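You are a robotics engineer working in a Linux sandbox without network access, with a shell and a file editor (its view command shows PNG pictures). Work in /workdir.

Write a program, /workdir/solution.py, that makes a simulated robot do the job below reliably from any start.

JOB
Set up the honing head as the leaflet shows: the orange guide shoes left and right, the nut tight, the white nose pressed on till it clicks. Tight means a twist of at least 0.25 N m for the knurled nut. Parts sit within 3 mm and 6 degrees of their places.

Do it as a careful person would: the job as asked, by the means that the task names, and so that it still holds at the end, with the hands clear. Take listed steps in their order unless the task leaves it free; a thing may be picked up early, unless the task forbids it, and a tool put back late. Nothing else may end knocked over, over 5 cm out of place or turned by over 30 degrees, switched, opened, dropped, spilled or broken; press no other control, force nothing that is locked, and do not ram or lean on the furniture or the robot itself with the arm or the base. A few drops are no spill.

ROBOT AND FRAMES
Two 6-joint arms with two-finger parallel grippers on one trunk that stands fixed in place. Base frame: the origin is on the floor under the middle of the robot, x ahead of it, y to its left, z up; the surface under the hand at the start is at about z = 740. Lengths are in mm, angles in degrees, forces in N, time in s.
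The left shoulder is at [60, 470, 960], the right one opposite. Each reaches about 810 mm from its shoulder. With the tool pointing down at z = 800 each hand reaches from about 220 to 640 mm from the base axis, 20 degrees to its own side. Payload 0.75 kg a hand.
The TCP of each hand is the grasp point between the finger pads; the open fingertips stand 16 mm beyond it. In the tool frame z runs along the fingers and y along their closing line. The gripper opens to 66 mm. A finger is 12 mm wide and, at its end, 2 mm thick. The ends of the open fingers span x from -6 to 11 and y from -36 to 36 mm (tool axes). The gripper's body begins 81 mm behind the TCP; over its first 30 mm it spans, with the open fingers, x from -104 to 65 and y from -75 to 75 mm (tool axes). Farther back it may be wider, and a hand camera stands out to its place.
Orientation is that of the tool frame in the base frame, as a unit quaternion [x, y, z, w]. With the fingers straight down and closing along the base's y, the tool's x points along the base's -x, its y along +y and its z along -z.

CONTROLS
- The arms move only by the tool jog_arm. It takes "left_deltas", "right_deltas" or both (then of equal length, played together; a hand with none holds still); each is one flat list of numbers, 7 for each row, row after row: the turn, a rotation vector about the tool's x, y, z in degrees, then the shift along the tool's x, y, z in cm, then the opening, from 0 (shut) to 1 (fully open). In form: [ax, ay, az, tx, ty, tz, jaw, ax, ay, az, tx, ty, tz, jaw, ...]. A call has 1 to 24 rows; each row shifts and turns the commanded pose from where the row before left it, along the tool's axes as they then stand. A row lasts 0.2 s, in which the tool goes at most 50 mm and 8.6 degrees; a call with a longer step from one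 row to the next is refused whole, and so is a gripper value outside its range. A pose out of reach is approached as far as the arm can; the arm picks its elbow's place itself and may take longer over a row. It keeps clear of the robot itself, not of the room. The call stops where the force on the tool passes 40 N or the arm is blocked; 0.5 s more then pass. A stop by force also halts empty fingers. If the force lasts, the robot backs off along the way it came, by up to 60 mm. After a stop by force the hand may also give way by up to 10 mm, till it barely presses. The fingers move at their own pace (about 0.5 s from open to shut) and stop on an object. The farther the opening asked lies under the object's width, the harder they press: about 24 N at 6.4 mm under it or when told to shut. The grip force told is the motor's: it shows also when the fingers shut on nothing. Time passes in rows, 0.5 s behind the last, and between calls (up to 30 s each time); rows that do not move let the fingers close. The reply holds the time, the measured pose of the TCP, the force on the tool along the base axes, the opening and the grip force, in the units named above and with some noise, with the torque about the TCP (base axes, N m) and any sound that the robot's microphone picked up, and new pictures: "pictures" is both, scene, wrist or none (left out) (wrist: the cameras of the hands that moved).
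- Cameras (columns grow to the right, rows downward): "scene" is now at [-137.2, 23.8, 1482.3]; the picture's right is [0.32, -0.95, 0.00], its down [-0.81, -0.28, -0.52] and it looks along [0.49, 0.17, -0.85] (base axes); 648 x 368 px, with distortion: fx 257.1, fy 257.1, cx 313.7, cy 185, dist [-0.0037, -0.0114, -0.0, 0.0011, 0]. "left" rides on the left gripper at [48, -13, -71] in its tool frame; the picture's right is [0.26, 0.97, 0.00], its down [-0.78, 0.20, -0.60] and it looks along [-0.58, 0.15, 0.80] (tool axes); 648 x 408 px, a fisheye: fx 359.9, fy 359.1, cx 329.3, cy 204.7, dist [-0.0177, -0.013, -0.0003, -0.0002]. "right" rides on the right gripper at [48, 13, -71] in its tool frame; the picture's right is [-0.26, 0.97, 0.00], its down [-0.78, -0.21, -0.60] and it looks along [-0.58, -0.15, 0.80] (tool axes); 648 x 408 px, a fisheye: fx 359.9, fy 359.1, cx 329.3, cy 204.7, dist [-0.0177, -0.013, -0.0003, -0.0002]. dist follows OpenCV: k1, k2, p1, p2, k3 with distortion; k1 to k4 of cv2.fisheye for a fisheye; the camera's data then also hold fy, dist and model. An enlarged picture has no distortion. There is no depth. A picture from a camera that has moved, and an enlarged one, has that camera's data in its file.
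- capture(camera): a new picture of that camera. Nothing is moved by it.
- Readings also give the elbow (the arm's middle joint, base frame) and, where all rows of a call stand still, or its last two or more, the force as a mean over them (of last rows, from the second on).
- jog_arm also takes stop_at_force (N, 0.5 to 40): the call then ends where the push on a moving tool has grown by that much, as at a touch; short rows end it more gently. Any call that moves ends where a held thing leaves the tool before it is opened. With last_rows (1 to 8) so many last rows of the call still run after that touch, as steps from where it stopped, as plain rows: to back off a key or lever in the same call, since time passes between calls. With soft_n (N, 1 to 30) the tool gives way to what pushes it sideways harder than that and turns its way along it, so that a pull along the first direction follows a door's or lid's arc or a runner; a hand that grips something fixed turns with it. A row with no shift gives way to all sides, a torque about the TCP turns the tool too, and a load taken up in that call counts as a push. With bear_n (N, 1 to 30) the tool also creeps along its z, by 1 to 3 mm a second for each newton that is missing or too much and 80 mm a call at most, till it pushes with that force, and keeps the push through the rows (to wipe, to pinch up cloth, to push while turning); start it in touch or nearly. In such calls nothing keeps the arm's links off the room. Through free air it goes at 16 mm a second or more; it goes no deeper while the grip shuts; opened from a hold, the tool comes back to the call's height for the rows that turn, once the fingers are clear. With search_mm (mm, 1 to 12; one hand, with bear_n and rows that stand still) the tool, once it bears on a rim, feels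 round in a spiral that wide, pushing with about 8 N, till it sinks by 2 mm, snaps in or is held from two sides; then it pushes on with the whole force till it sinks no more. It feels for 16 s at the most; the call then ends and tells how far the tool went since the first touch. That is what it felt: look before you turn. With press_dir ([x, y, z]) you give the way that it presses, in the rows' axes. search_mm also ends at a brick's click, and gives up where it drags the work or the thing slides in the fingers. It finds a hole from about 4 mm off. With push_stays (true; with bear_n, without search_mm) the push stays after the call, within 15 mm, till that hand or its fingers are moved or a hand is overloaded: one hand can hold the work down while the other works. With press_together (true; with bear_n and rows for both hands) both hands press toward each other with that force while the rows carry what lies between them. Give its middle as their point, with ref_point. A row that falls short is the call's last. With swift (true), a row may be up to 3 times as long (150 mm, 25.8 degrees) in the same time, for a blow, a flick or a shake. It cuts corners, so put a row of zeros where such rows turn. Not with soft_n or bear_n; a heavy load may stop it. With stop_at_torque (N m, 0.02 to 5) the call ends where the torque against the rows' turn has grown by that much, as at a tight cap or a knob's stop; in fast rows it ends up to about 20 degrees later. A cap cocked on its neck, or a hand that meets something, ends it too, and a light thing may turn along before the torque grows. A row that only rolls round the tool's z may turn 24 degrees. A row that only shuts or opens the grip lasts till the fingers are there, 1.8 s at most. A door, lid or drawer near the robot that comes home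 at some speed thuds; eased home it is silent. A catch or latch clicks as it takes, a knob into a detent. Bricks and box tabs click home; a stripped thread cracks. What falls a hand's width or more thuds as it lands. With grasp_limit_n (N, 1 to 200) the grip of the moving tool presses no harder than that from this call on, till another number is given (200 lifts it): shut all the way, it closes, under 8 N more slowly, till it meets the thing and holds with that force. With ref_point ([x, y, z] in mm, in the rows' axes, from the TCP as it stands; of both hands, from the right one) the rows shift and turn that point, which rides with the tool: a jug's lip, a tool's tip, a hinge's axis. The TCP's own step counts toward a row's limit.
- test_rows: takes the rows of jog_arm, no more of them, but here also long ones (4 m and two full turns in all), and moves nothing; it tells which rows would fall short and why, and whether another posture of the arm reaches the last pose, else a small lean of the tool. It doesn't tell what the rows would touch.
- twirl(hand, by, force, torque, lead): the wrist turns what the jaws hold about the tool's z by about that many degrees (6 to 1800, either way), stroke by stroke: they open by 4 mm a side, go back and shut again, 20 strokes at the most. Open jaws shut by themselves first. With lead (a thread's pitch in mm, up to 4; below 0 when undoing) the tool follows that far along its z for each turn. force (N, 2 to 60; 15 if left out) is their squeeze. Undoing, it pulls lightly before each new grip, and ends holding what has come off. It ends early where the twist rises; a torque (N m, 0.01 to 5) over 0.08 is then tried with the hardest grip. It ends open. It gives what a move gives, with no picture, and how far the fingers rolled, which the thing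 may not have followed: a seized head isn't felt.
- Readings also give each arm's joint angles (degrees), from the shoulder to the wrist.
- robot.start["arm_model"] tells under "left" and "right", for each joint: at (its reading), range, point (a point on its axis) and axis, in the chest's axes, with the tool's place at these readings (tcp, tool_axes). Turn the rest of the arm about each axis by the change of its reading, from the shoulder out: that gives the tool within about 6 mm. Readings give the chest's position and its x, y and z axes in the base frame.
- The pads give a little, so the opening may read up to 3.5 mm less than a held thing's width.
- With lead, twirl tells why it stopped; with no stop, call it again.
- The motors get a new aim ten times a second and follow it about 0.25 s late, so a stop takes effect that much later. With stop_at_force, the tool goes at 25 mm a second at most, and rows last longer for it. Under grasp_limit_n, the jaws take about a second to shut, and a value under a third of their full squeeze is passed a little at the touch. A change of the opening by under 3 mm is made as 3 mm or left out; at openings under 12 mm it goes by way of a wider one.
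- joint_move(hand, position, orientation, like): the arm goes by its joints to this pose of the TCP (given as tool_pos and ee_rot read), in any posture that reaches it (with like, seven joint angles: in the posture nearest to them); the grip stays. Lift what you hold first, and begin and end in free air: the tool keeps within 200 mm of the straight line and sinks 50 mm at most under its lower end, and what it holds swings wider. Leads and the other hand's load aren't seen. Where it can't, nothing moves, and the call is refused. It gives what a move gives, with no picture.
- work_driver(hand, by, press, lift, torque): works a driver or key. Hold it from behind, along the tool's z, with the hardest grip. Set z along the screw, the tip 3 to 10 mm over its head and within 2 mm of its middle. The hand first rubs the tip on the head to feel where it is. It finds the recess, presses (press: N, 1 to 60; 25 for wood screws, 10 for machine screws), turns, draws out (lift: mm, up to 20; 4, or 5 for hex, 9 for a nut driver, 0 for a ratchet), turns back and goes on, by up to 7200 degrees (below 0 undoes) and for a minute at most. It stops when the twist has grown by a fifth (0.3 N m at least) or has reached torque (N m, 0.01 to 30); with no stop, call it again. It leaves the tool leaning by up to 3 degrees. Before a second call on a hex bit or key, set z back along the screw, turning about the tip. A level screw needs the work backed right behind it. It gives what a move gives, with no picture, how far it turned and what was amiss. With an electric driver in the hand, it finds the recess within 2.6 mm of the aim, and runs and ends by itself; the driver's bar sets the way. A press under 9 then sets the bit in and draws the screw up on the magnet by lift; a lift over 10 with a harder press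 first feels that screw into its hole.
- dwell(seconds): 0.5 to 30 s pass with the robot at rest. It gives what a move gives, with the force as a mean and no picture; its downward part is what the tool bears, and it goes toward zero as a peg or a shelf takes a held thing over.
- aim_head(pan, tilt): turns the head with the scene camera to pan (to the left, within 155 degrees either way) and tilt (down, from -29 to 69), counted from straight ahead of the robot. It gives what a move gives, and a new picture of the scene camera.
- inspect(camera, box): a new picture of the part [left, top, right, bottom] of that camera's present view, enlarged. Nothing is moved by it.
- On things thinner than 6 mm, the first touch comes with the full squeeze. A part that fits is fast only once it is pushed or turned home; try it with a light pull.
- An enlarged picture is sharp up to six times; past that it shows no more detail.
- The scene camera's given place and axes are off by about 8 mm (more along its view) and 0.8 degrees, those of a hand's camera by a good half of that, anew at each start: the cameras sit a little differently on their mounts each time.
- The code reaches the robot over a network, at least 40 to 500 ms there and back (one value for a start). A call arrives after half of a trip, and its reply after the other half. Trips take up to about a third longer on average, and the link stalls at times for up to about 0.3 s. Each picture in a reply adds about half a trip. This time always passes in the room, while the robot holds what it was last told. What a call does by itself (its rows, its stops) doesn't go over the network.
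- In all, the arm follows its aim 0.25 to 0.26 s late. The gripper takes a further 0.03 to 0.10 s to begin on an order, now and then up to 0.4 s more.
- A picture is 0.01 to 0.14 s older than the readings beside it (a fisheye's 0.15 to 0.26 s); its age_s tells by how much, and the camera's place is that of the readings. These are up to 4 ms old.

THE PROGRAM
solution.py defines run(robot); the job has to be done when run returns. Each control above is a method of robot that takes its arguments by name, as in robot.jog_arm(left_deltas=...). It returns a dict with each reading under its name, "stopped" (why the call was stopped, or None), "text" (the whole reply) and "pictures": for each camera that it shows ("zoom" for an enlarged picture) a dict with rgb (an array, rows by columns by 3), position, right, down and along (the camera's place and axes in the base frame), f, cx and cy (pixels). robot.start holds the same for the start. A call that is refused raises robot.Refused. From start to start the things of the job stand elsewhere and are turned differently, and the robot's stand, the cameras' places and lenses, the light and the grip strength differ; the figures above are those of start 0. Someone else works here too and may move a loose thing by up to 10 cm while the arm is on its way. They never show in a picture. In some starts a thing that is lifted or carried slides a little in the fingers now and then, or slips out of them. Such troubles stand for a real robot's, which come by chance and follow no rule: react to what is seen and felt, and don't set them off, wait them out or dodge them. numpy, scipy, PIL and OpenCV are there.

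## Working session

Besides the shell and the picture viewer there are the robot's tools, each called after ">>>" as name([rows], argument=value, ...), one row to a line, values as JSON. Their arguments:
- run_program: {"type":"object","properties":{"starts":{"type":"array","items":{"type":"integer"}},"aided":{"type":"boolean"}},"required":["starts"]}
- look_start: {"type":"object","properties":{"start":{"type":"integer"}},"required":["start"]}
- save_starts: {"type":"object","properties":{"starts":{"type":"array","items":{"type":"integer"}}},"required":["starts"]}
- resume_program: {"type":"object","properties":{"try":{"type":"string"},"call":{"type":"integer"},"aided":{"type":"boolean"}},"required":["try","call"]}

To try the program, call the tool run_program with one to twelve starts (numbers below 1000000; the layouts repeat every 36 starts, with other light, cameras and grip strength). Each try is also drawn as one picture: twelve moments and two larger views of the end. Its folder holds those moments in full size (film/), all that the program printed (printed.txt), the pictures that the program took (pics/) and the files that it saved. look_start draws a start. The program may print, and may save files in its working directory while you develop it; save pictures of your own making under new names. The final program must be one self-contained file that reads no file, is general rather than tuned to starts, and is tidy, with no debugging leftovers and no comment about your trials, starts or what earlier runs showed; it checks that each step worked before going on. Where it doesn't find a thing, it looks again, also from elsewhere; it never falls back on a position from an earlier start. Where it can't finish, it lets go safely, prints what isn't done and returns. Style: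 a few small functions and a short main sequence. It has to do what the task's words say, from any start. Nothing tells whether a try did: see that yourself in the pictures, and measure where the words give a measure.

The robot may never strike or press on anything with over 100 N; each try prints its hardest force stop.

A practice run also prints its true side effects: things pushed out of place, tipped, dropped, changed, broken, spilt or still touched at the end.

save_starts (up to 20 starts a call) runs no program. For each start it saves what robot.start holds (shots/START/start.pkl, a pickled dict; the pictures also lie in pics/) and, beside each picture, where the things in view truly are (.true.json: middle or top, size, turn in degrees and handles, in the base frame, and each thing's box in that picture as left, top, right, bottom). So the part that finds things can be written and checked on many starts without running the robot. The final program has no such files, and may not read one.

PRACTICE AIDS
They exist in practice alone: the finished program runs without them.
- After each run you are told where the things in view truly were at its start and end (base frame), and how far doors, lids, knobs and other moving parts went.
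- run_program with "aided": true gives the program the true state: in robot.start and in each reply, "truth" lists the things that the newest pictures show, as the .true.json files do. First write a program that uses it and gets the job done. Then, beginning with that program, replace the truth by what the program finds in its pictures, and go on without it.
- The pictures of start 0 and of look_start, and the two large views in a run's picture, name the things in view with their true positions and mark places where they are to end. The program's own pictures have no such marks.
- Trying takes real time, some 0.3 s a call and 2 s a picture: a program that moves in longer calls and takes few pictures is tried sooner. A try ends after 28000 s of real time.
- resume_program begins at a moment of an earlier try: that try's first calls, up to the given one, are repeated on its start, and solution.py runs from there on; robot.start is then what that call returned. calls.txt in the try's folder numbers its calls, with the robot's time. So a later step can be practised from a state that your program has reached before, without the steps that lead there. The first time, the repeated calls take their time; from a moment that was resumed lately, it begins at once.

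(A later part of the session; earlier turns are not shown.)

```bash
cd /workdir && grep -v '^    [lr] #' runs/024_start7/log.txt | cut -c1-190 | head -150
```

```text
  L1 ? s=0.98 r=16 d=[ 6.23 -0.01 -1.54] w=[-0.11  0.18 -0.3 ] 0.1s
  L2 ? s=0.98 r=16 d=[ 1.4  -0.28  4.83] w=[-0.11  0.18 -0.29] 0.1s
  L3 ? s=0.98 r=16 d=[-3.42 -0.55 11.2 ] w=[-0.11  0.18 -0.29] 0.1s
  L4 ? s=0.64 r=16 d=[1.65 1.32 1.14] w=[-0.27  0.24  0.82] 0.1s
  L5 ? s=0.80 r=16 d=[ 0.53  4.91 -1.07] w=[-0.62  0.02 -1.08] 0.1s
  L6 ? s=0.98 r=16 d=[-1.19  3.87 -2.04] w=[ 0.09 -0.09  0.84] 0.1s
seat grip spring 0.0 30.0
  L7 HOLDER s=0.83 r=35 d=[ 11.68 -10.11   3.29] w=[ 1.19 -1.2  -1.  ] 0.5s
  L8 SPRING s=0.65 r=8 d=[-3.06  2.64  4.99] w=[-0.4  -0.49 -0.01] 0.2s
  L9 SPRING s=0.64 r=6 d=[-0.34 -0.73 -0.46] w=[-0.16  0.11 -0.06] 0.3s
  settle l True calls 1 #18 miss [-0.12  0.53 -0.64] [-0.1  0.2  0.1] q [ 16.  42.  81.  25.  31. -48.]
  lower l True calls 4 #22 miss [-0.37 -1.27  0.25] [-0.1  0.  -0.5] push -0.72
  L10 SPRING s=0.64 r=4 d=[-0.16 -0.94 -0.62] w=[ 0.05 -0.17 -0.09] 0.2s
  settle l True calls 1 #24 miss [ 0.77 -0.16  0.44] [-0.2 -0.3 -0.3] q [ 16.  43.  81.  26.  30. -48.]
gripped spring 13.9 32.9 [-0.77  0.18 37.57]
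  L11 SPRING s=0.62 r=6 d=[-0.21 -0.53 -0.23] w=[-0.73 -3.22 -0.19] 0.3s
held [-0.54  0.71 37.8 ] [0.95 3.53 0.55] 13.9
vantage -10.0 60.853757494386194 [ 476.46  -53.76 1005.92]
  L12 STAND s=0.83 r=35 d=[12.83 -5.15 -6.9 ] w=[-0.37  1.2  -0.32] 0.6s
CHECKPOINT hover7 call 40 t 
  L13 STAND s=0.81 r=3 d=[-0.03  0.11  0.07] w=[-0.05 -0.01  0.  ] 0.2s
  L14 STAND s=0.86 r=23 d=[-2.09  1.82  2.62] w=[-0.84 -0.47  0.38] 0.2s
  L15 SPRING s=0.63 r=4 d=[-0.28 -0.78 -0.06] w=[-0.07  0.26  0.13] 0.2s
    single [ 4.07  1.33 98.7 ] [1.53 1.2  7.05]
  L16 SPRING s=0.67 r=4 d=[ 0.21 -0.14 -0.31] w=[-0.13  0.38 -0.14] 0.2s
    single [ 4.49  1.94 98.44] [1.47 1.32 6.77]
  L17 SPRING s=0.64 r=4 d=[ 0.29 -0.2  -0.47] w=[-0.15  0.45  0.25] 0.4s
    joint  [ 4.52  1.85 98.29] [1.45 1.39 7.16]
  L18 STAND s=0.82 r=3 d=[0.06 0.1  0.05] w=[-0.03  0.01 -0.02] 0.2s
  L19 STAND s=0.85 r=3 d=[-0.41  0.08 -0.06] w=[-0.03 -0.04 -0.03] 0.2s
  L20 SPRING s=0.65 r=4 d=[-0.38 -0.36  0.23] w=[0.09 0.2  0.08] 0.2s
    single [ 2.4  -1.44 95.11] [-0.42 -0.38  6.42]
  L21 SPRING s=0.67 r=4 d=[-0.15  0.08  0.17] w=[ 0.1  -0.17 -0.07] 0.2s
    single [ 2.88 -1.   95.06] [-0.43 -0.75  6.27]
  L22 SPRING s=0.66 r=4 d=[-0.06 -0.03 -0.  ] w=[0.07 0.05 0.49] 0.4s
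    joint  [ 2.83 -1.12 94.89] [-0.45 -0.52  6.83]
  lower l True calls 4 #49 miss [ 0.67 -0.34  1.01] [0.7 0.7 0.6] push -0.01
  settle l True calls 0 #49 miss [ 0.67 -0.34  0.81] [0.7 0.7 0.6] q [41. 41. 57. -1. 52.  4.]
  lower l True calls 4 #53 miss [ 1.51 -0.69  1.21] [0.9 0.9 0.4] push 1.23
depth 100.5
  lower l True calls 5 #58 miss [ 0.48 -0.98  0.59] [1.3 1.3 0.5] push 1.47
CHECKPOINT done7 call 64 t 
seat grip feed cone 0.0 30.0
  L23 HOLDER s=0.86 r=20 d=[ 1.67 -1.92 -2.02] w=[ 0.39  0.3  -0.31] 0.2s
  L24 CONE s=0.80 r=8 d=[-2.19  1.74  3.96] w=[-0.24 -0.3  -0.  ] 0.2s
  L25 CONE s=0.76 r=6 d=[-0.32 -0.07 -0.51] w=[0.32 0.32 0.  ] 0.2s
  settle l True calls 1 #73 miss [-0.19  0.62  0.05] [ 0.1 -0.2 -0.5] q [ 21.  43.  75.  18.  35. -36.]
  lower l True calls 3 #76 miss [-0.53  0.83 -0.65] [-0.1 -0.4 -0.8] push 2.64
  L26 CONE s=0.71 r=4 d=[-0.35 -0.48 -0.07] w=[-0.17 -0.15 -0.  ] 0.3s
  settle l True calls 1 #78 miss [ 0.35  0.4  -0.33] [-0.4 -0.9 -0.6] q [ 21.  44.  74.  18.  34. -36.]
gripped feed cone 8.9 33.2 [-0.36 -0.4  52.33]
  L27 CONE s=0.80 r=6 d=[-0.87 -0.02 -0.1 ] w=[-0.73 -1.19  0.01] 0.2s
held [ 0.51 -0.39 52.43] [1.18 2.05 0.63] 8.9
vantage -10.75 45.853757494386194 [ 449.85  -33.96 1005.92]
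  L28 STAND s=0.82 r=6 d=[ 2.15 -1.71 -2.68] w=[-0.3   0.01 -0.15] 0.2s
CHECKPOINT hover8 call 92 t 
  L29 STAND s=0.82 r=3 d=[0.07 0.17 0.1 ] w=[-0.03  0.04 -0.05] 0.2s
  L30 STAND s=0.85 r=21 d=[-1.69  1.44  1.96] w=[-0.12 -0.36  0.35] 0.2s
  L31 CONE s=0.76 r=4 d=[-0.13  0.29 -0.31] w=[-0.7   0.22 -0.01] 0.1s
    single [ 3.56 -3.12 55.33] [0.2  0.2  4.27]
  L32 CONE s=0.87 r=4 d=[-0.12 -0.01 -0.37] w=[-0.55  0.31 -0.  ] 0.1s
    single [ 3.49 -3.29 55.28] [0.35 0.29 4.28]
  L33 CONE s=0.82 r=4 d=[-0.33  0.11 -0.18] w=[-0.63  0.17 -0.01] 0.3s
    joint  [ 3.41 -3.24 55.46] [0.26 0.15 4.27]
  L34 STAND s=0.82 r=3 d=[0.03 0.11 0.03] w=[-0.04  0.   -0.03] 0.2s
  L35 STAND s=0.86 r=3 d=[ 0.1   0.45 -0.26] w=[-0.17  0.05 -0.08] 0.2s
  L36 CONE s=0.77 r=4 d=[ 1.03  0.55 -0.52] w=[-0.36  0.32 -0.04] 0.1s
    single [ 1.7   3.75 44.05] [0.3  0.54 3.54]
  L37 CONE s=0.85 r=4 d=[ 0.18 -0.09 -0.16] w=[ 0.15  0.19 -0.  ] 0.1s
    single [ 0.98  3.58 44.42] [0.81 0.39 3.58]
  L38 CONE s=0.79 r=4 d=[ 0.27 -0.08 -0.11] w=[-0.06  0.   -0.01] 0.3s
    joint  [ 1.23  3.39 44.46] [0.59 0.21 3.57]
  lower l True calls 4 #101 miss [0.57 0.65 1.05] [-0.3  0.2 -0.6] push 0.79
  settle l True calls 3 #104 miss [0.19 0.48 0.52] [-0.2  0.2 -0.3] q [42. 42. 52. -2. 57.  2.]
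  lower l True calls 4 #108 miss [ 0.36 -0.44  1.43] [-0.2  0.2 -0.3] push 0.68
depth 97.0
  lower l True calls 6 #114 miss [ 0.03 -0.72 -0.05] [ 0.4  0.9 -0.8] push 1.03
CHECKPOINT done8 call 121 t 
seat grip red ring 0.0 30.0
  L39 RED s=0.86 r=25 d=[4.41 3.64 1.9 ] w=[ 0.4  -0.05  0.  ] 0.4s
  L40 RED s=0.10 r=6 d=[-0.33  1.07  6.15] w=[0.63 0.15 0.  ] 0.4s
TROUBLE the red ring isn't where it was
[533.49 245.4  740.  ]
seat grip red ring 0.0 30.0
  L41 RED s=0.86 r=25 d=[-0.91 -1.68  0.69] w=[-0.23  0.34 -0.  ] 0.4s
  L42 RED s=0.84 r=6 d=[ 0.17  0.54 -0.1 ] w=[-0.04 -0.06  0.  ] 0.3s
  settle l True calls 0 #137 miss [-0.11  0.72 -0.05] [-0.1  0.1  0.3] q [ 34.  41.  92. -44.  32.  82.]
  lower l True calls 4 #141 miss [-0.7   0.32  0.27] [-0.3 -0.  -0.1] push 3.64
  L43 RED s=0.88 r=4 d=[ 0.36 -0.26  0.08] w=[-0.01 -0.02  0.  ] 0.3s
  settle l True calls 0 #142 miss [-0.54 -0.09  0.3 ] [-0.4 -0.  -0.1] q [ 35.  42.  92. -44.  32.  84.]
gripped red ring 56.4 32.8 [0.55 0.1  4.2 ]
  L44 RED s=0.88 r=6 d=[ 0.08 -0.31 -0.01] w=[ 0.05 -0.29  0.01] 0.3s
held [0.47 0.4  4.21] [0.31 0.34 0.1 ] 56.4
vantage -9.5 75.8537574943862 [511.06 -51.07 986.22]
  L45 STAND s=0.84 r=13 d=[-2.24  0.37  1.42] w=[ 0.66 -0.08  0.12] 0.2s
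CHECKPOINT hover9 call 151 t 
  L46 STAND s=0.86 r=3 d=[-0.01 -0.03  0.12] w=[-0.01  0.02  0.01] 0.2s
  L47 STAND s=0.86 r=3 d=[-0.12  0.2  -0.23] w=[ 0.04 -0.03  0.05] 0.2s
  L48 RED s=0.88 r=4 d=[-0.11  0.84 -0.25] w=[-0.32 -0.08 -0.01] 0.2s
    single [ 1.04  1.25 66.87] [ -0.47  -0.06 -56.6 ]
  L49 RED s=0.89 r=4 d=[-0.04  0.05 -0.16] w=[ 0.05  0.04 -0.  ] 0.2s
    single [ 1.1   0.49 66.96] [ -0.19   0.23 -56.6 ]
  L50 RED s=0.88 r=4 d=[-0.31  0.26  0.08] w=[-0.12  0.01  2.27] 0.5s
    joint  [ 0.82  0.67 67.2 ] [ -0.33   0.11 -54.33]
  L51 STAND s=0.87 r=3 d=[-0.04  0.09  0.05] w=[-0.05 -0.02 -0.01] 0.2s
  L52 STAND s=0.86 r=4 d=[ 0.41  0.33 -0.5 ] w=[-0.03  0.06 -0.01] 0.2s
  L53 RED s=0.86 r=4 d=[ 0.56  0.5  -0.49] w=[-0.16  0.12 -0.  ] 0.2s
    single [ 2.72  0.27 31.66] [ -0.2   -0.58 -54.51]
  L54 RED s=0.89 r=4 d=[ 0.29 -0.19 -0.24] w=[0.18 0.02 0.  ] 0.2s
    single [ 2.46 -0.4  31.91] [  0.17  -0.5  -54.51]
  L55 RED s=0.85 r=4 d=[ 0.22 -0.1  -0.08] w=[-0.15  0.11 -0.53] 0.5s
    joint  [ 2.39 -0.32 32.07] [ -0.18  -0.58 -55.04]
  lower l True calls 3 #159 miss [ 1.09  0.02 -0.11] [-0.4 -0.1  0.2] push 0.58
  settle l True calls 5 #164 miss [-0.13  0.12  1.1 ] [-0.2 -0.   0.1] q [41. 43. 61. -2. 45. -0.]
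  lower l True calls 5 #169 miss [-0.45  0.13 -0.51] [-0.3  0.1  0. ] push 0.68
depth 112.4
  lower l False calls 2 #171 miss [ -0.81   0.66 -12.4 ] [0.5 0.8 0.3] push 10.67
CHECKPOINT done9 call 179 t 
seat grip nut 0.0 30.0
  L56 NUT s=0.69 r=25 d=[-3.07  3.54  0.56] w=[ 0.41  0.99 -0.  ] 0.3s
  L57 NUT s=0.60 r=6 d=[ 0.23 -0.26 -0.05] w=[ 0.14  0.02 -0.  ] 0.3s
  settle l True calls 1 #187 miss [-0.61  0.13 -0.51] [-0.4 -0.6  0.1] q [ 63.  46.  82. -31.  30.  56.]
  lower l True calls 3 #190 miss [-0.63 -0.34  0.84] [ 0.6  0.3 -0.3] push 3.03
  L58 NUT s=0.61 r=4 d=[ 0.09 -0.3   0.39] w=[-0.18 -0.24  0.  ] 0.3s
  settle l True calls 1 #192 miss [ 0.58 -0.34  0.28] [ 0.1 -0.4 -0.2] q [ 63.  47.  82. -33.  29.  59.]
gripped nut 38.9 33.1 [-0.56  0.35  4.71]
  L59 NUT s=0.59 r=6 d=[-0.86  0.42 -0.15] w=[-0.14 -0.12  0.01] 0.3s
held [ 0.29 -0.08  4.88] [0.07 0.5  0.23] 38.9
vantage -9.717133660880432 60.853757494386194 [483.96 -40.32 986.22]
  L60 STAND s=0.81 r=7 d=[ 0.79 -0.49 -0.06] w=[ 0.07 -0.02 -0.03] 0.2s
CHECKPOINT hover10 call 201 t 
  L61 STAND s=0.80 r=3 d=[-0.3  -0.2   0.07] w=[-0.08 -0.05 -0.06] 0.2s
  L62 STAND s=0.80 r=4 d=[-1.06  0.26 -0.  ] w=[-0.13 -0.29 -0.08] 0.2s
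  L63 NUT s=0.82 r=4 d=[ 0.13  2.61 -1.5 ] w=[-0.49  0.48  0.03] 0.2s
    single [-1.17  0.57 53.65] [ -0.07   1.08 -11.7 ]
  L64 NUT s=0.78 r=4 d=[ 0.49 -0.34 -0.43] w=[-0.1   0.12  0.  ] 0.2s
    single [-0.78 -2.34 54.71] [  0.36   0.77 -11.72]
  L65 NUT s=0.61 r=4 d=[-1.41  0.15  0.3 ] w=[-0.16  0.75  3.06] 0.4s
    joint  [-2.73 -1.88 55.45] [ 0.22  1.4  -8.67]
  L66 STAND s=0.82 r=3 d=[ 0.1   0.13 -0.16] w=[-0.02  0.08 -0.09] 0.2s
  L67 STAND s=0.84 r=4 d=[0.3  0.27 0.12] w=[0.06 0.15 0.04] 0.2s
  L68 NUT s=0.80 r=4 d=[ 1.78  1.87 -1.27] w=[ 0.1   0.1  -0.11] 0.2s
    single [ 1.71 -0.33 23.59] [-0.34 -0.47 -8.87]
  L69 NUT s=0.78 r=4 d=[ 1.86 -0.44 -0.62] w=[ 0.24 -0.82  0.01] 0.2s
    single [ 1.87 -2.63 24.22] [-0.13 -1.38 -8.75]
  L70 NUT s=0.78 r=4 d=[ 0.82  0.02 -0.01] w=[ 0.05 -0.6  -4.41] 0.4s
    joint  [ 0.83 -2.06 24.84] [ -0.36  -1.16 -13.17]
  lower l True calls 5 #211 miss [ 0.84 -0.74  4.55] [-0.   0.8  0.1] push 0.71
  settle l True calls 1 #212 miss [0.22 0.19 1.26] [-0.2  0.4  0.1] q [42. 42. 62. -2. 44.  1.]
  lower l False calls 6 #218 miss [ -1.35   1.31 -16.13] [-0.2  0.3 -0. ] push 5.88
```

```bash
cd /workdir && cat old/e12.py old/e13.py; ls runs/024_start7 | grep -v '^L'; cat runs/024_start7/printed.txt | tail -40 | cut -c1-250
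```

```text
def run(robot):
    robot = Counting(robot)
    cell = Cell(robot); survey(cell); L, R = cell.arms
    cell.vantage()
    cell.travel(L, cell.stand @ aim(-40, 20, [0, 0, BODY_TOP]) @ shift(z=-110))
    L.sight(L.picture(apply(cell.stand, [0, 0, 70]), 170), STAND, cell.stand, cell.things()[1:])
    part = cell.parts[0]
    VERBOSE[0] = True
    for attempt in range(3):
        grips = [part.grip(az, 30) for az in range(-120, 61, 15)]
        grip = max(grips, key=lambda g: min(L.room(part.pose @ g, part.pose @ g @ shift(z=-90)), cell.clearance(part.pose @ g, 66, part), 20) - 0.02 * abs(heading(g[:, 2]) + 40))
        print('az', heading(grip[:, 2]), L.room(part.pose @ grip), cell.clearance(part.pose @ grip, 66, part))
        try:
            cell.pick(L, part, grip); break
        except Trouble as t:
            print(t); cell.find(cell.overview(), part); print(part.pose[:3, 3]); cell.vantage()
    checkpoint(cell, 'ring')
    cell.thread(part, BODY_TOP)
    L.lower(cell.over(part, FLANGE_TOP + 2), 7, L.held[:3, 3], 10)
    L.grip(66)
    R.picture(apply(cell.stand, [0, 0, 60]), 130)
    L.move(shift(z=120) @ L.hand, 15)
    R.picture(apply(cell.stand, [0, 0, 60]), 130)
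    checkpoint(cell, 'ringdone')


def run(robot):
    robot = Counting(robot)
    cell = restore(robot, STATE); L, R = cell.arms
    cell.parts[0].pose = cell.stand @ cell.parts[0].seat
    VERBOSE[0] = True
    for k in range(1, 8):
        part = cell.parts[k]
        cell.fetch(part)
        cell.travel(L, cell.over(part, max(146, part.entry + 22)))
        cell.vantage(part)
        checkpoint(cell, f'hover{k}')
        if k == 7: cell.watch(part); break
        cell.insert(part)
        R.picture(apply(cell.stand, [0, 0, 90]), 130)
        checkpoint(cell, f'done{k}')
calls.txt
ck_done10.pkl
ck_done11.pkl
ck_done7.pkl
ck_done8.pkl
ck_done9.pkl
ck_hover10.pkl
ck_hover11.pkl
ck_hover7.pkl
ck_hover8.pkl
ck_hover9.pkl
film
film.png
log.txt
pics
printed.txt
solution.py
```

```bash
cd /workdir && grep -E 'STROKE|nut at' runs/024_start7/log.txt | cut -c1-200; echo;  grep -E 'STROKE|nut at' runs/024_start0/log.txt | cut -c1-200; grep -A12 'STROKE 16' runs/024_start7/log.txt | cut -c1-300
```

```text
STROKE 0 -83.3293460282932 T 0.23983222215260597 [-8.4, 3.1, -0.8] [-0.05, 0.08, 0.18] 38.0 None []
    nut at [  0.29  -0.58 127.  ] [0.9  0.62] 0.7649318753054863
    nut at [  1.17   0.17 127.05] [-0.39  1.05] 0.7528971669977569
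STROKE 1 -84.18202701556983 T 0.2929641578760862 [-11.2, 8.2, 0.1] [0.03, -0.18, 0.13] 38.0 None []
    nut at [  0.33  -0.78 126.53] [0.74 0.55] 0.7584385389793518
    nut at [  1.53   0.32 127.25] [-0.56  1.49] 0.7505081330486194
STROKE 2 -84.20461444257444 T 0.33577395364795715 [-12.7, 9.0, -0.4] [0.16, 0.02, 0.14] 38.0 None []
    nut at [  0.21  -0.66 126.04] [0.79 0.38] 0.7647885237313394
STROKE 3 -85.01415058491884 T 0.19760028167068047 [-11.5, 5.3, -0.5] [0.07, -0.2, 0.13] 38.0 None []
STROKE 4 -83.96719268306474 T 0.2542454330839562 [-9.5, 2.4, -1.0] [-0.04, -0.27, 0.21] 38.0 None []
    nut at [  0.19  -0.52 125.16] [0.64 0.47] 0.7554213372173498
STROKE 5 -84.48785889788391 T 0.2249032318139365 [-10.8, 5.2, -0.1] [-0.16, -0.2, 0.17] 38.0 None []
STROKE 6 -84.93224674806545 T 0.03894853830802389 [2.3, -3.3, 1.5] [0.15, 0.1, 0.05] 38.0 None []
STROKE 7 -84.64844751533282 T 0.18363031026621995 [-10.4, 5.2, -0.8] [0.01, -0.14, 0.14] 38.0 None []
STROKE 8 -84.57812641971407 T 0.2213093695841716 [-10.9, 4.5, 0.4] [-0.02, -0.3, 0.17] 38.0 None []
    nut at [  0.21  -0.51 123.57] [0.71 0.35] 0.7589299262019176
STROKE 9 -84.54984198861321 T 0.2513693228484294 [-8.5, 2.6, -0.3] [-0.03, -0.3, 0.21] 38.0 None []
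STROKE 10 -84.07034393776264 T 0.2166780569977948 [-9.6, 2.9, -0.2] [-0.14, -0.3, 0.18] 38.0 None []
STROKE 11 -84.65949942749005 T 0.20444307168743892 [-7.3, 3.0, -1.0] [0.0, -0.14, 0.17] 38.0 None []
STROKE 12 -84.2221323572003 T 0.1925188458180947 [-9.5, 2.9, -0.6] [-0.1, -0.28, 0.15] 38.0 None []
    nut at [  0.2   -0.6  121.99] [0.68 0.43] 0.7546832629066009
STROKE 13 -85.07227120559553 T 0.21968498728432673 [-12.3, 4.2, -0.5] [-0.05, -0.41, 0.16] 38.0 None []
STROKE 14 -83.81359218372856 T 0.25004290120106476 [-9.3, 2.8, -0.5] [-0.24, -0.35, 0.2] 38.0 None []
STROKE 15 -84.35464589593828 T 0.23080807442054616 [-11.8, 4.6, 0.2] [-0.12, -0.28, 0.17] 38.0 None []
STROKE 16 -41.70583618011104 T -0.5372221127945729 [6.1, -4.9, 0.7] [-0.06, 0.19, -0.55] 38.0 stopped in row 9 (left hand): the torque grew by the amount asked; the commanded pose is now the measured 
    nut at [  0.65  -0.34 121.38] [0.51 0.89] 0.7654056475681171

STROKE 0 -86.60591445964323 T 0.4951691419378107 [-28.4, 22.0, 7.8] [0.12, 0.03, 0.21] 38.3 None []
    nut at [  0.16  -0.56 127.25] [0.84 0.25] 0.7549878606098598
    nut at [  0.85   0.1  127.31] [-0.38  0.89] 0.7534300493855899
STROKE 1 -89.44108634627436 T 0.48318320146148486 [-29.7, 21.1, 4.7] [0.13, -0.11, 0.25] 38.3 None []
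    nut at [ -0.21   0.61 134.96] [1.85 0.91] 0.7193621902823029
    nut at [  1.14   0.11 126.57] [-0.24  1.03] 0.7701235134443546
STROKE 2 -88.62607567369943 T 0.4883700215841734 [-31.1, 22.5, 5.0] [0.09, -0.03, 0.23] 38.6 None []
    nut at [ -0.13   1.1  135.11] [2.04 1.11] 0.7241155325022988
STROKE 3 -83.4988032977067 T 0.33900440869476645 [-9.1, 8.0, 6.5] [-0.05, -0.03, 0.17] 0.0 None []
STROKE 4 -89.8247104015826 T -0.22192928655532956 [-23.0, 4.0, 0.9] [-0.06, -0.05, 0.24] 0.0 None []
    nut at [  0.93  -1.31 129.9 ] [1.71 1.83] 0.7225032564483941
STROKE 5 -84.06942535135393 T 0.31120414273988045 [-11.6, 6.3, 2.8] [-0.01, -0.07, 0.13] 0.0 None []
STROKE 6 -83.22939978337907 T 0.3293066426051007 [-11.3, 5.9, 4.6] [0.0, -0.07, 0.13] 0.0 None []
STROKE 7 -83.50188384668718 T 0.5869312069933625 [-12.5, 8.8, 0.4] [0.04, -0.05, 0.15] 0.0 None []
STROKE 8 -84.13202677050984 T 0.2889819997141894 [-12.1, 8.4, 5.5] [-0.05, 0.03, 0.08] 0.0 None []
    nut at [  0.43  -1.45 127.15] [1.44 0.59] 0.7804356738104989
STROKE 9 -82.73795696268795 T 0.3413080674235766 [-11.8, 5.4, 5.1] [0.01, -0.03, 0.11] 0.0 None []
STROKE 10 -83.74122721413325 T 0.3981331383263704 [-11.3, 6.2, 5.3] [-0.01, -0.05, 0.18] 0.0 None []
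STROKE 11 -83.44831028122117 T 0.3190807808963243 [-12.1, 7.0, 5.6] [0.06, -0.07, 0.12] 0.0 None []
STROKE 12 -88.89744384346997 T 0.28701546274385653 [-30.0, 17.7, 13.9] [-0.24, -0.38, 0.24] 0.0 None []
    nut at [  0.31  -1.61 127.45] [0.63 1.57] 0.7233401521741827
STROKE 13 -86.62668990062004 T 0.08024768856626047 [-17.7, 12.1, 7.5] [-0.02, -0.18, 0.22] 0.0 None []
STROKE 14 -88.29773582951648 T 0.1980660532834349 [-27.5, 16.8, 12.5] [-0.28, -0.35, 0.26] 0.0 None []
STROKE 15 -87.93509617311393 T 0.14947398873916795 [-22.9, 16.6, 8.7] [-0.11, -0.28, 0.25] 0.0 None []
STROKE 16 -83.1225728019594 T 0.38388297376057556 [-11.5, 6.2, 4.2] [-0.03, -0.05, 0.14] 0.0 None []
    nut at [  0.31  -1.16 126.31] [1.24 0.4 ] 0.7720771680629154
STROKE 17 -83.39765045824002 T 0.39526346921736477 [-12.2, 6.2, 7.2] [0.05, -0.01, 0.18] 0.0 None []
STROKE 18 -88.23430126700501 T 0.28611827738627216 [-29.1, 16.9, 10.8] [-0.28, -0.4, 0.22] 0.0 None []
STROKE 19 -83.73833825961417 T 0.3450213585444989 [-10.2, 2.5, 8.5] [-0.01, -0.09, 0.17] 0.0 None []
STROKE 20 -92.76074248848694 T -0.06699488756017025 [-34.3, 12.8, 4.7] [-0.02, -0.24, 0.64] 0.0 None []
    nut at [  0.87  -0.67 126.69] [0.95 1.41] 0.7385901317580709
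STROKE 21 -84.21990542149953 T 0.4622839610319249 [-12.4, 7.3, -0.4] [0.04, -0.04, 0.12] 0.0 None []
STROKE 22 -84.70136502573475 T 0.4700337827776879 [-13.1, 8.8, 2.0] [-0.01, -0.04, 0.1] 0.0 None []
STROKE 23 -84.55472915583952 T 0.4439474478313686 [-11.6, 8.7, 3.6] [0.0, -0.04, 0.11] 0.0 None []
STROKE 24 -84.48619499022122 T 0.4756263290196537 [-12.2, 7.4, 0.6] [0.0, -0.09, 0.14] 0.0 None []
    nut at [  0.27  -0.82 125.56] [0.43 0.4 ] 0.7963126515531154
STROKE 25 -83.86321872194127 T 0.35862793327814657 [-10.0, 5.0, 3.6] [-0.03, -0.09, 0.2] 0.0 None []
STROKE 26 -89.05351204755934 T -0.09087823710688664 [-1.0, 1.7, 2.4] [0.0, -0.05, -0.08] 0.0 stopped in row 14 (left hand): the force on the tool passed its limit at 40 N (the readings are from after 
    nut at [  0.42  -0.41 126.46] [1.03 1.27] 0.7674887326372121
STROKE 27 -89.43384042897698 T -0.22581860982485386 [-20.6, 7.0, 2.7] [-0.06, -0.05, 0.27] 0.0 None []
STROKE 28 -89.38592764386557 T -0.0863176125442076 [-4.8, 3.1, 0.7] [0.02, 0.14, -0.08] 0.0 stopped in row 14 (left hand): the force on the tool passed its limit at 40 N (the readings are from after t
    nut at [  0.48  -0.47 125.82] [0.98 1.12] 0.7696816877345954
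STROKE 29 -89.98851480678039 T -0.14693884025427192 [-14.9, 2.0, 3.2] [0.01, 0.1, 0.15] 0.0 None []
STROKE 30 -84.09567619759387 T 0.3153734594419008 [-11.9, 5.7, 5.1] [0.03, -0.05, 0.11] 0.0 None []
STROKE 31 -82.96396836824884 T 0.3683693913988987 [-11.7, 5.8, 3.6] [-0.01, -0.01, 0.14] 0.0 None []
STROKE 32 -83.27518879372847 T 0.35763957609047026 [-12.7, 7.4, 4.3] [0.03, -0.04, 0.13] 0.0 None []
    nut at [  0.13  -0.67 125.3 ] [0.9 0.3] 0.7780517505391756
STROKE 33 -83.4080524013686 T 0.3795730355643625 [-11.9, 6.1, 4.9] [0.04, -0.04, 0.14] 0.0 None []
STROKE 34 -83.56310188770824 T 0.3671985777807545 [-12.2, 6.4, 5.5] [0.0, -0.07, 0.15] 0.0 None []
STROKE 35 -92.429940840823 T -0.04157260119779804 [-33.4, 12.5, 4.2] [0.0, -0.17, 0.58] 0.0 None []
STROKE 36 -89.0149497039572 T 0.3009718194939869 [-31.1, 17.7, 16.5] [-0.3, -0.54, 0.22] 0.0 None []
    nut at [  0.05  -0.94 126.07] [0.46 1.31] 0.7209667753491573
STROKE 37 -83.30441787022819 T 0.5798849597146356 [-12.2, 8.0, 1.0] [0.07, -0.05, 0.17] 0.0 None []
STROKE 38 -83.94058208779722 T 0.2392883577589758 [-11.1, 6.0, 2.6] [-0.11, -0.02, 0.07] 0.0 None []
STROKE 39 -83.47136625760244 T 0.3106138455812489 [-10.6, 5.6, 5.8] [0.02, -0.05, 0.13] 0.0 None []
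STROKE 40 -82.84667831397705 T 0.36862712694177757 [-12.5, 5.2, 5.2] [0.04, -0.08, 0.11] 0.0 None []
    nut at [  0.12  -0.76 125.18] [0.81 0.23] 0.7979779387389676
STROKE 41 -91.38003521308839 T -0.22775758153737907 [-25.5, 6.9, 2.1] [0.12, 0.2, 0.2] 0.0 None []
STROKE 42 -90.88297889848639 T -0.30256383895972405 [-22.6, 7.7, 0.4] [-0.02, -0.12, 0.27] 0.0 None []
STROKE 43 -83.80347103326355 T 0.24509716254183614 [-10.0, 5.4, 8.9] [-0.13, -0.09, 0.09] 0.0 None []
STROKE 44 -88.57479807481656 T 0.16533129813373976 [-20.1, 12.5, 19.5] [-0.1, -0.49, 0.23] 0.0 None []
    nut at [  0.11  -0.71 127.16] [0.45 1.16] 0.7312076539786228
STROKE 16 -41.70583618011104 T -0.5372221127945729 [6.1, -4.9, 0.7] [-0.06, 0.19, -0.55] 38.0 stopped in row 9 (left hand): the torque grew by the amount asked; the commanded pose is now the measured one []
t: 484.2
left_tool_pos: [546.4, 46.5, 888.4]
left_ee_rot: [0.349, 0.889, -0.099, 0.279]
left_wrist_force: [6.1, -4.9, 0.7]
left_moment: [-0.06, 0.19, -0.55]
left_grip_width: 38.0
left_grasp_force: 33.2
left_joint angles: [41.1, 42.2, 0.0, 65.0, 0.0, 38.3, -1.9]
left_elbow: [245.2, 308.9, 1141.9]
right_tool_pos: [286.5, -443.3, 961.8]
right_ee_rot: [-0.073, 0.997, 0.021, -0.006]
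right_wrist_force: [-0.5, 0.5, -0.1]
```

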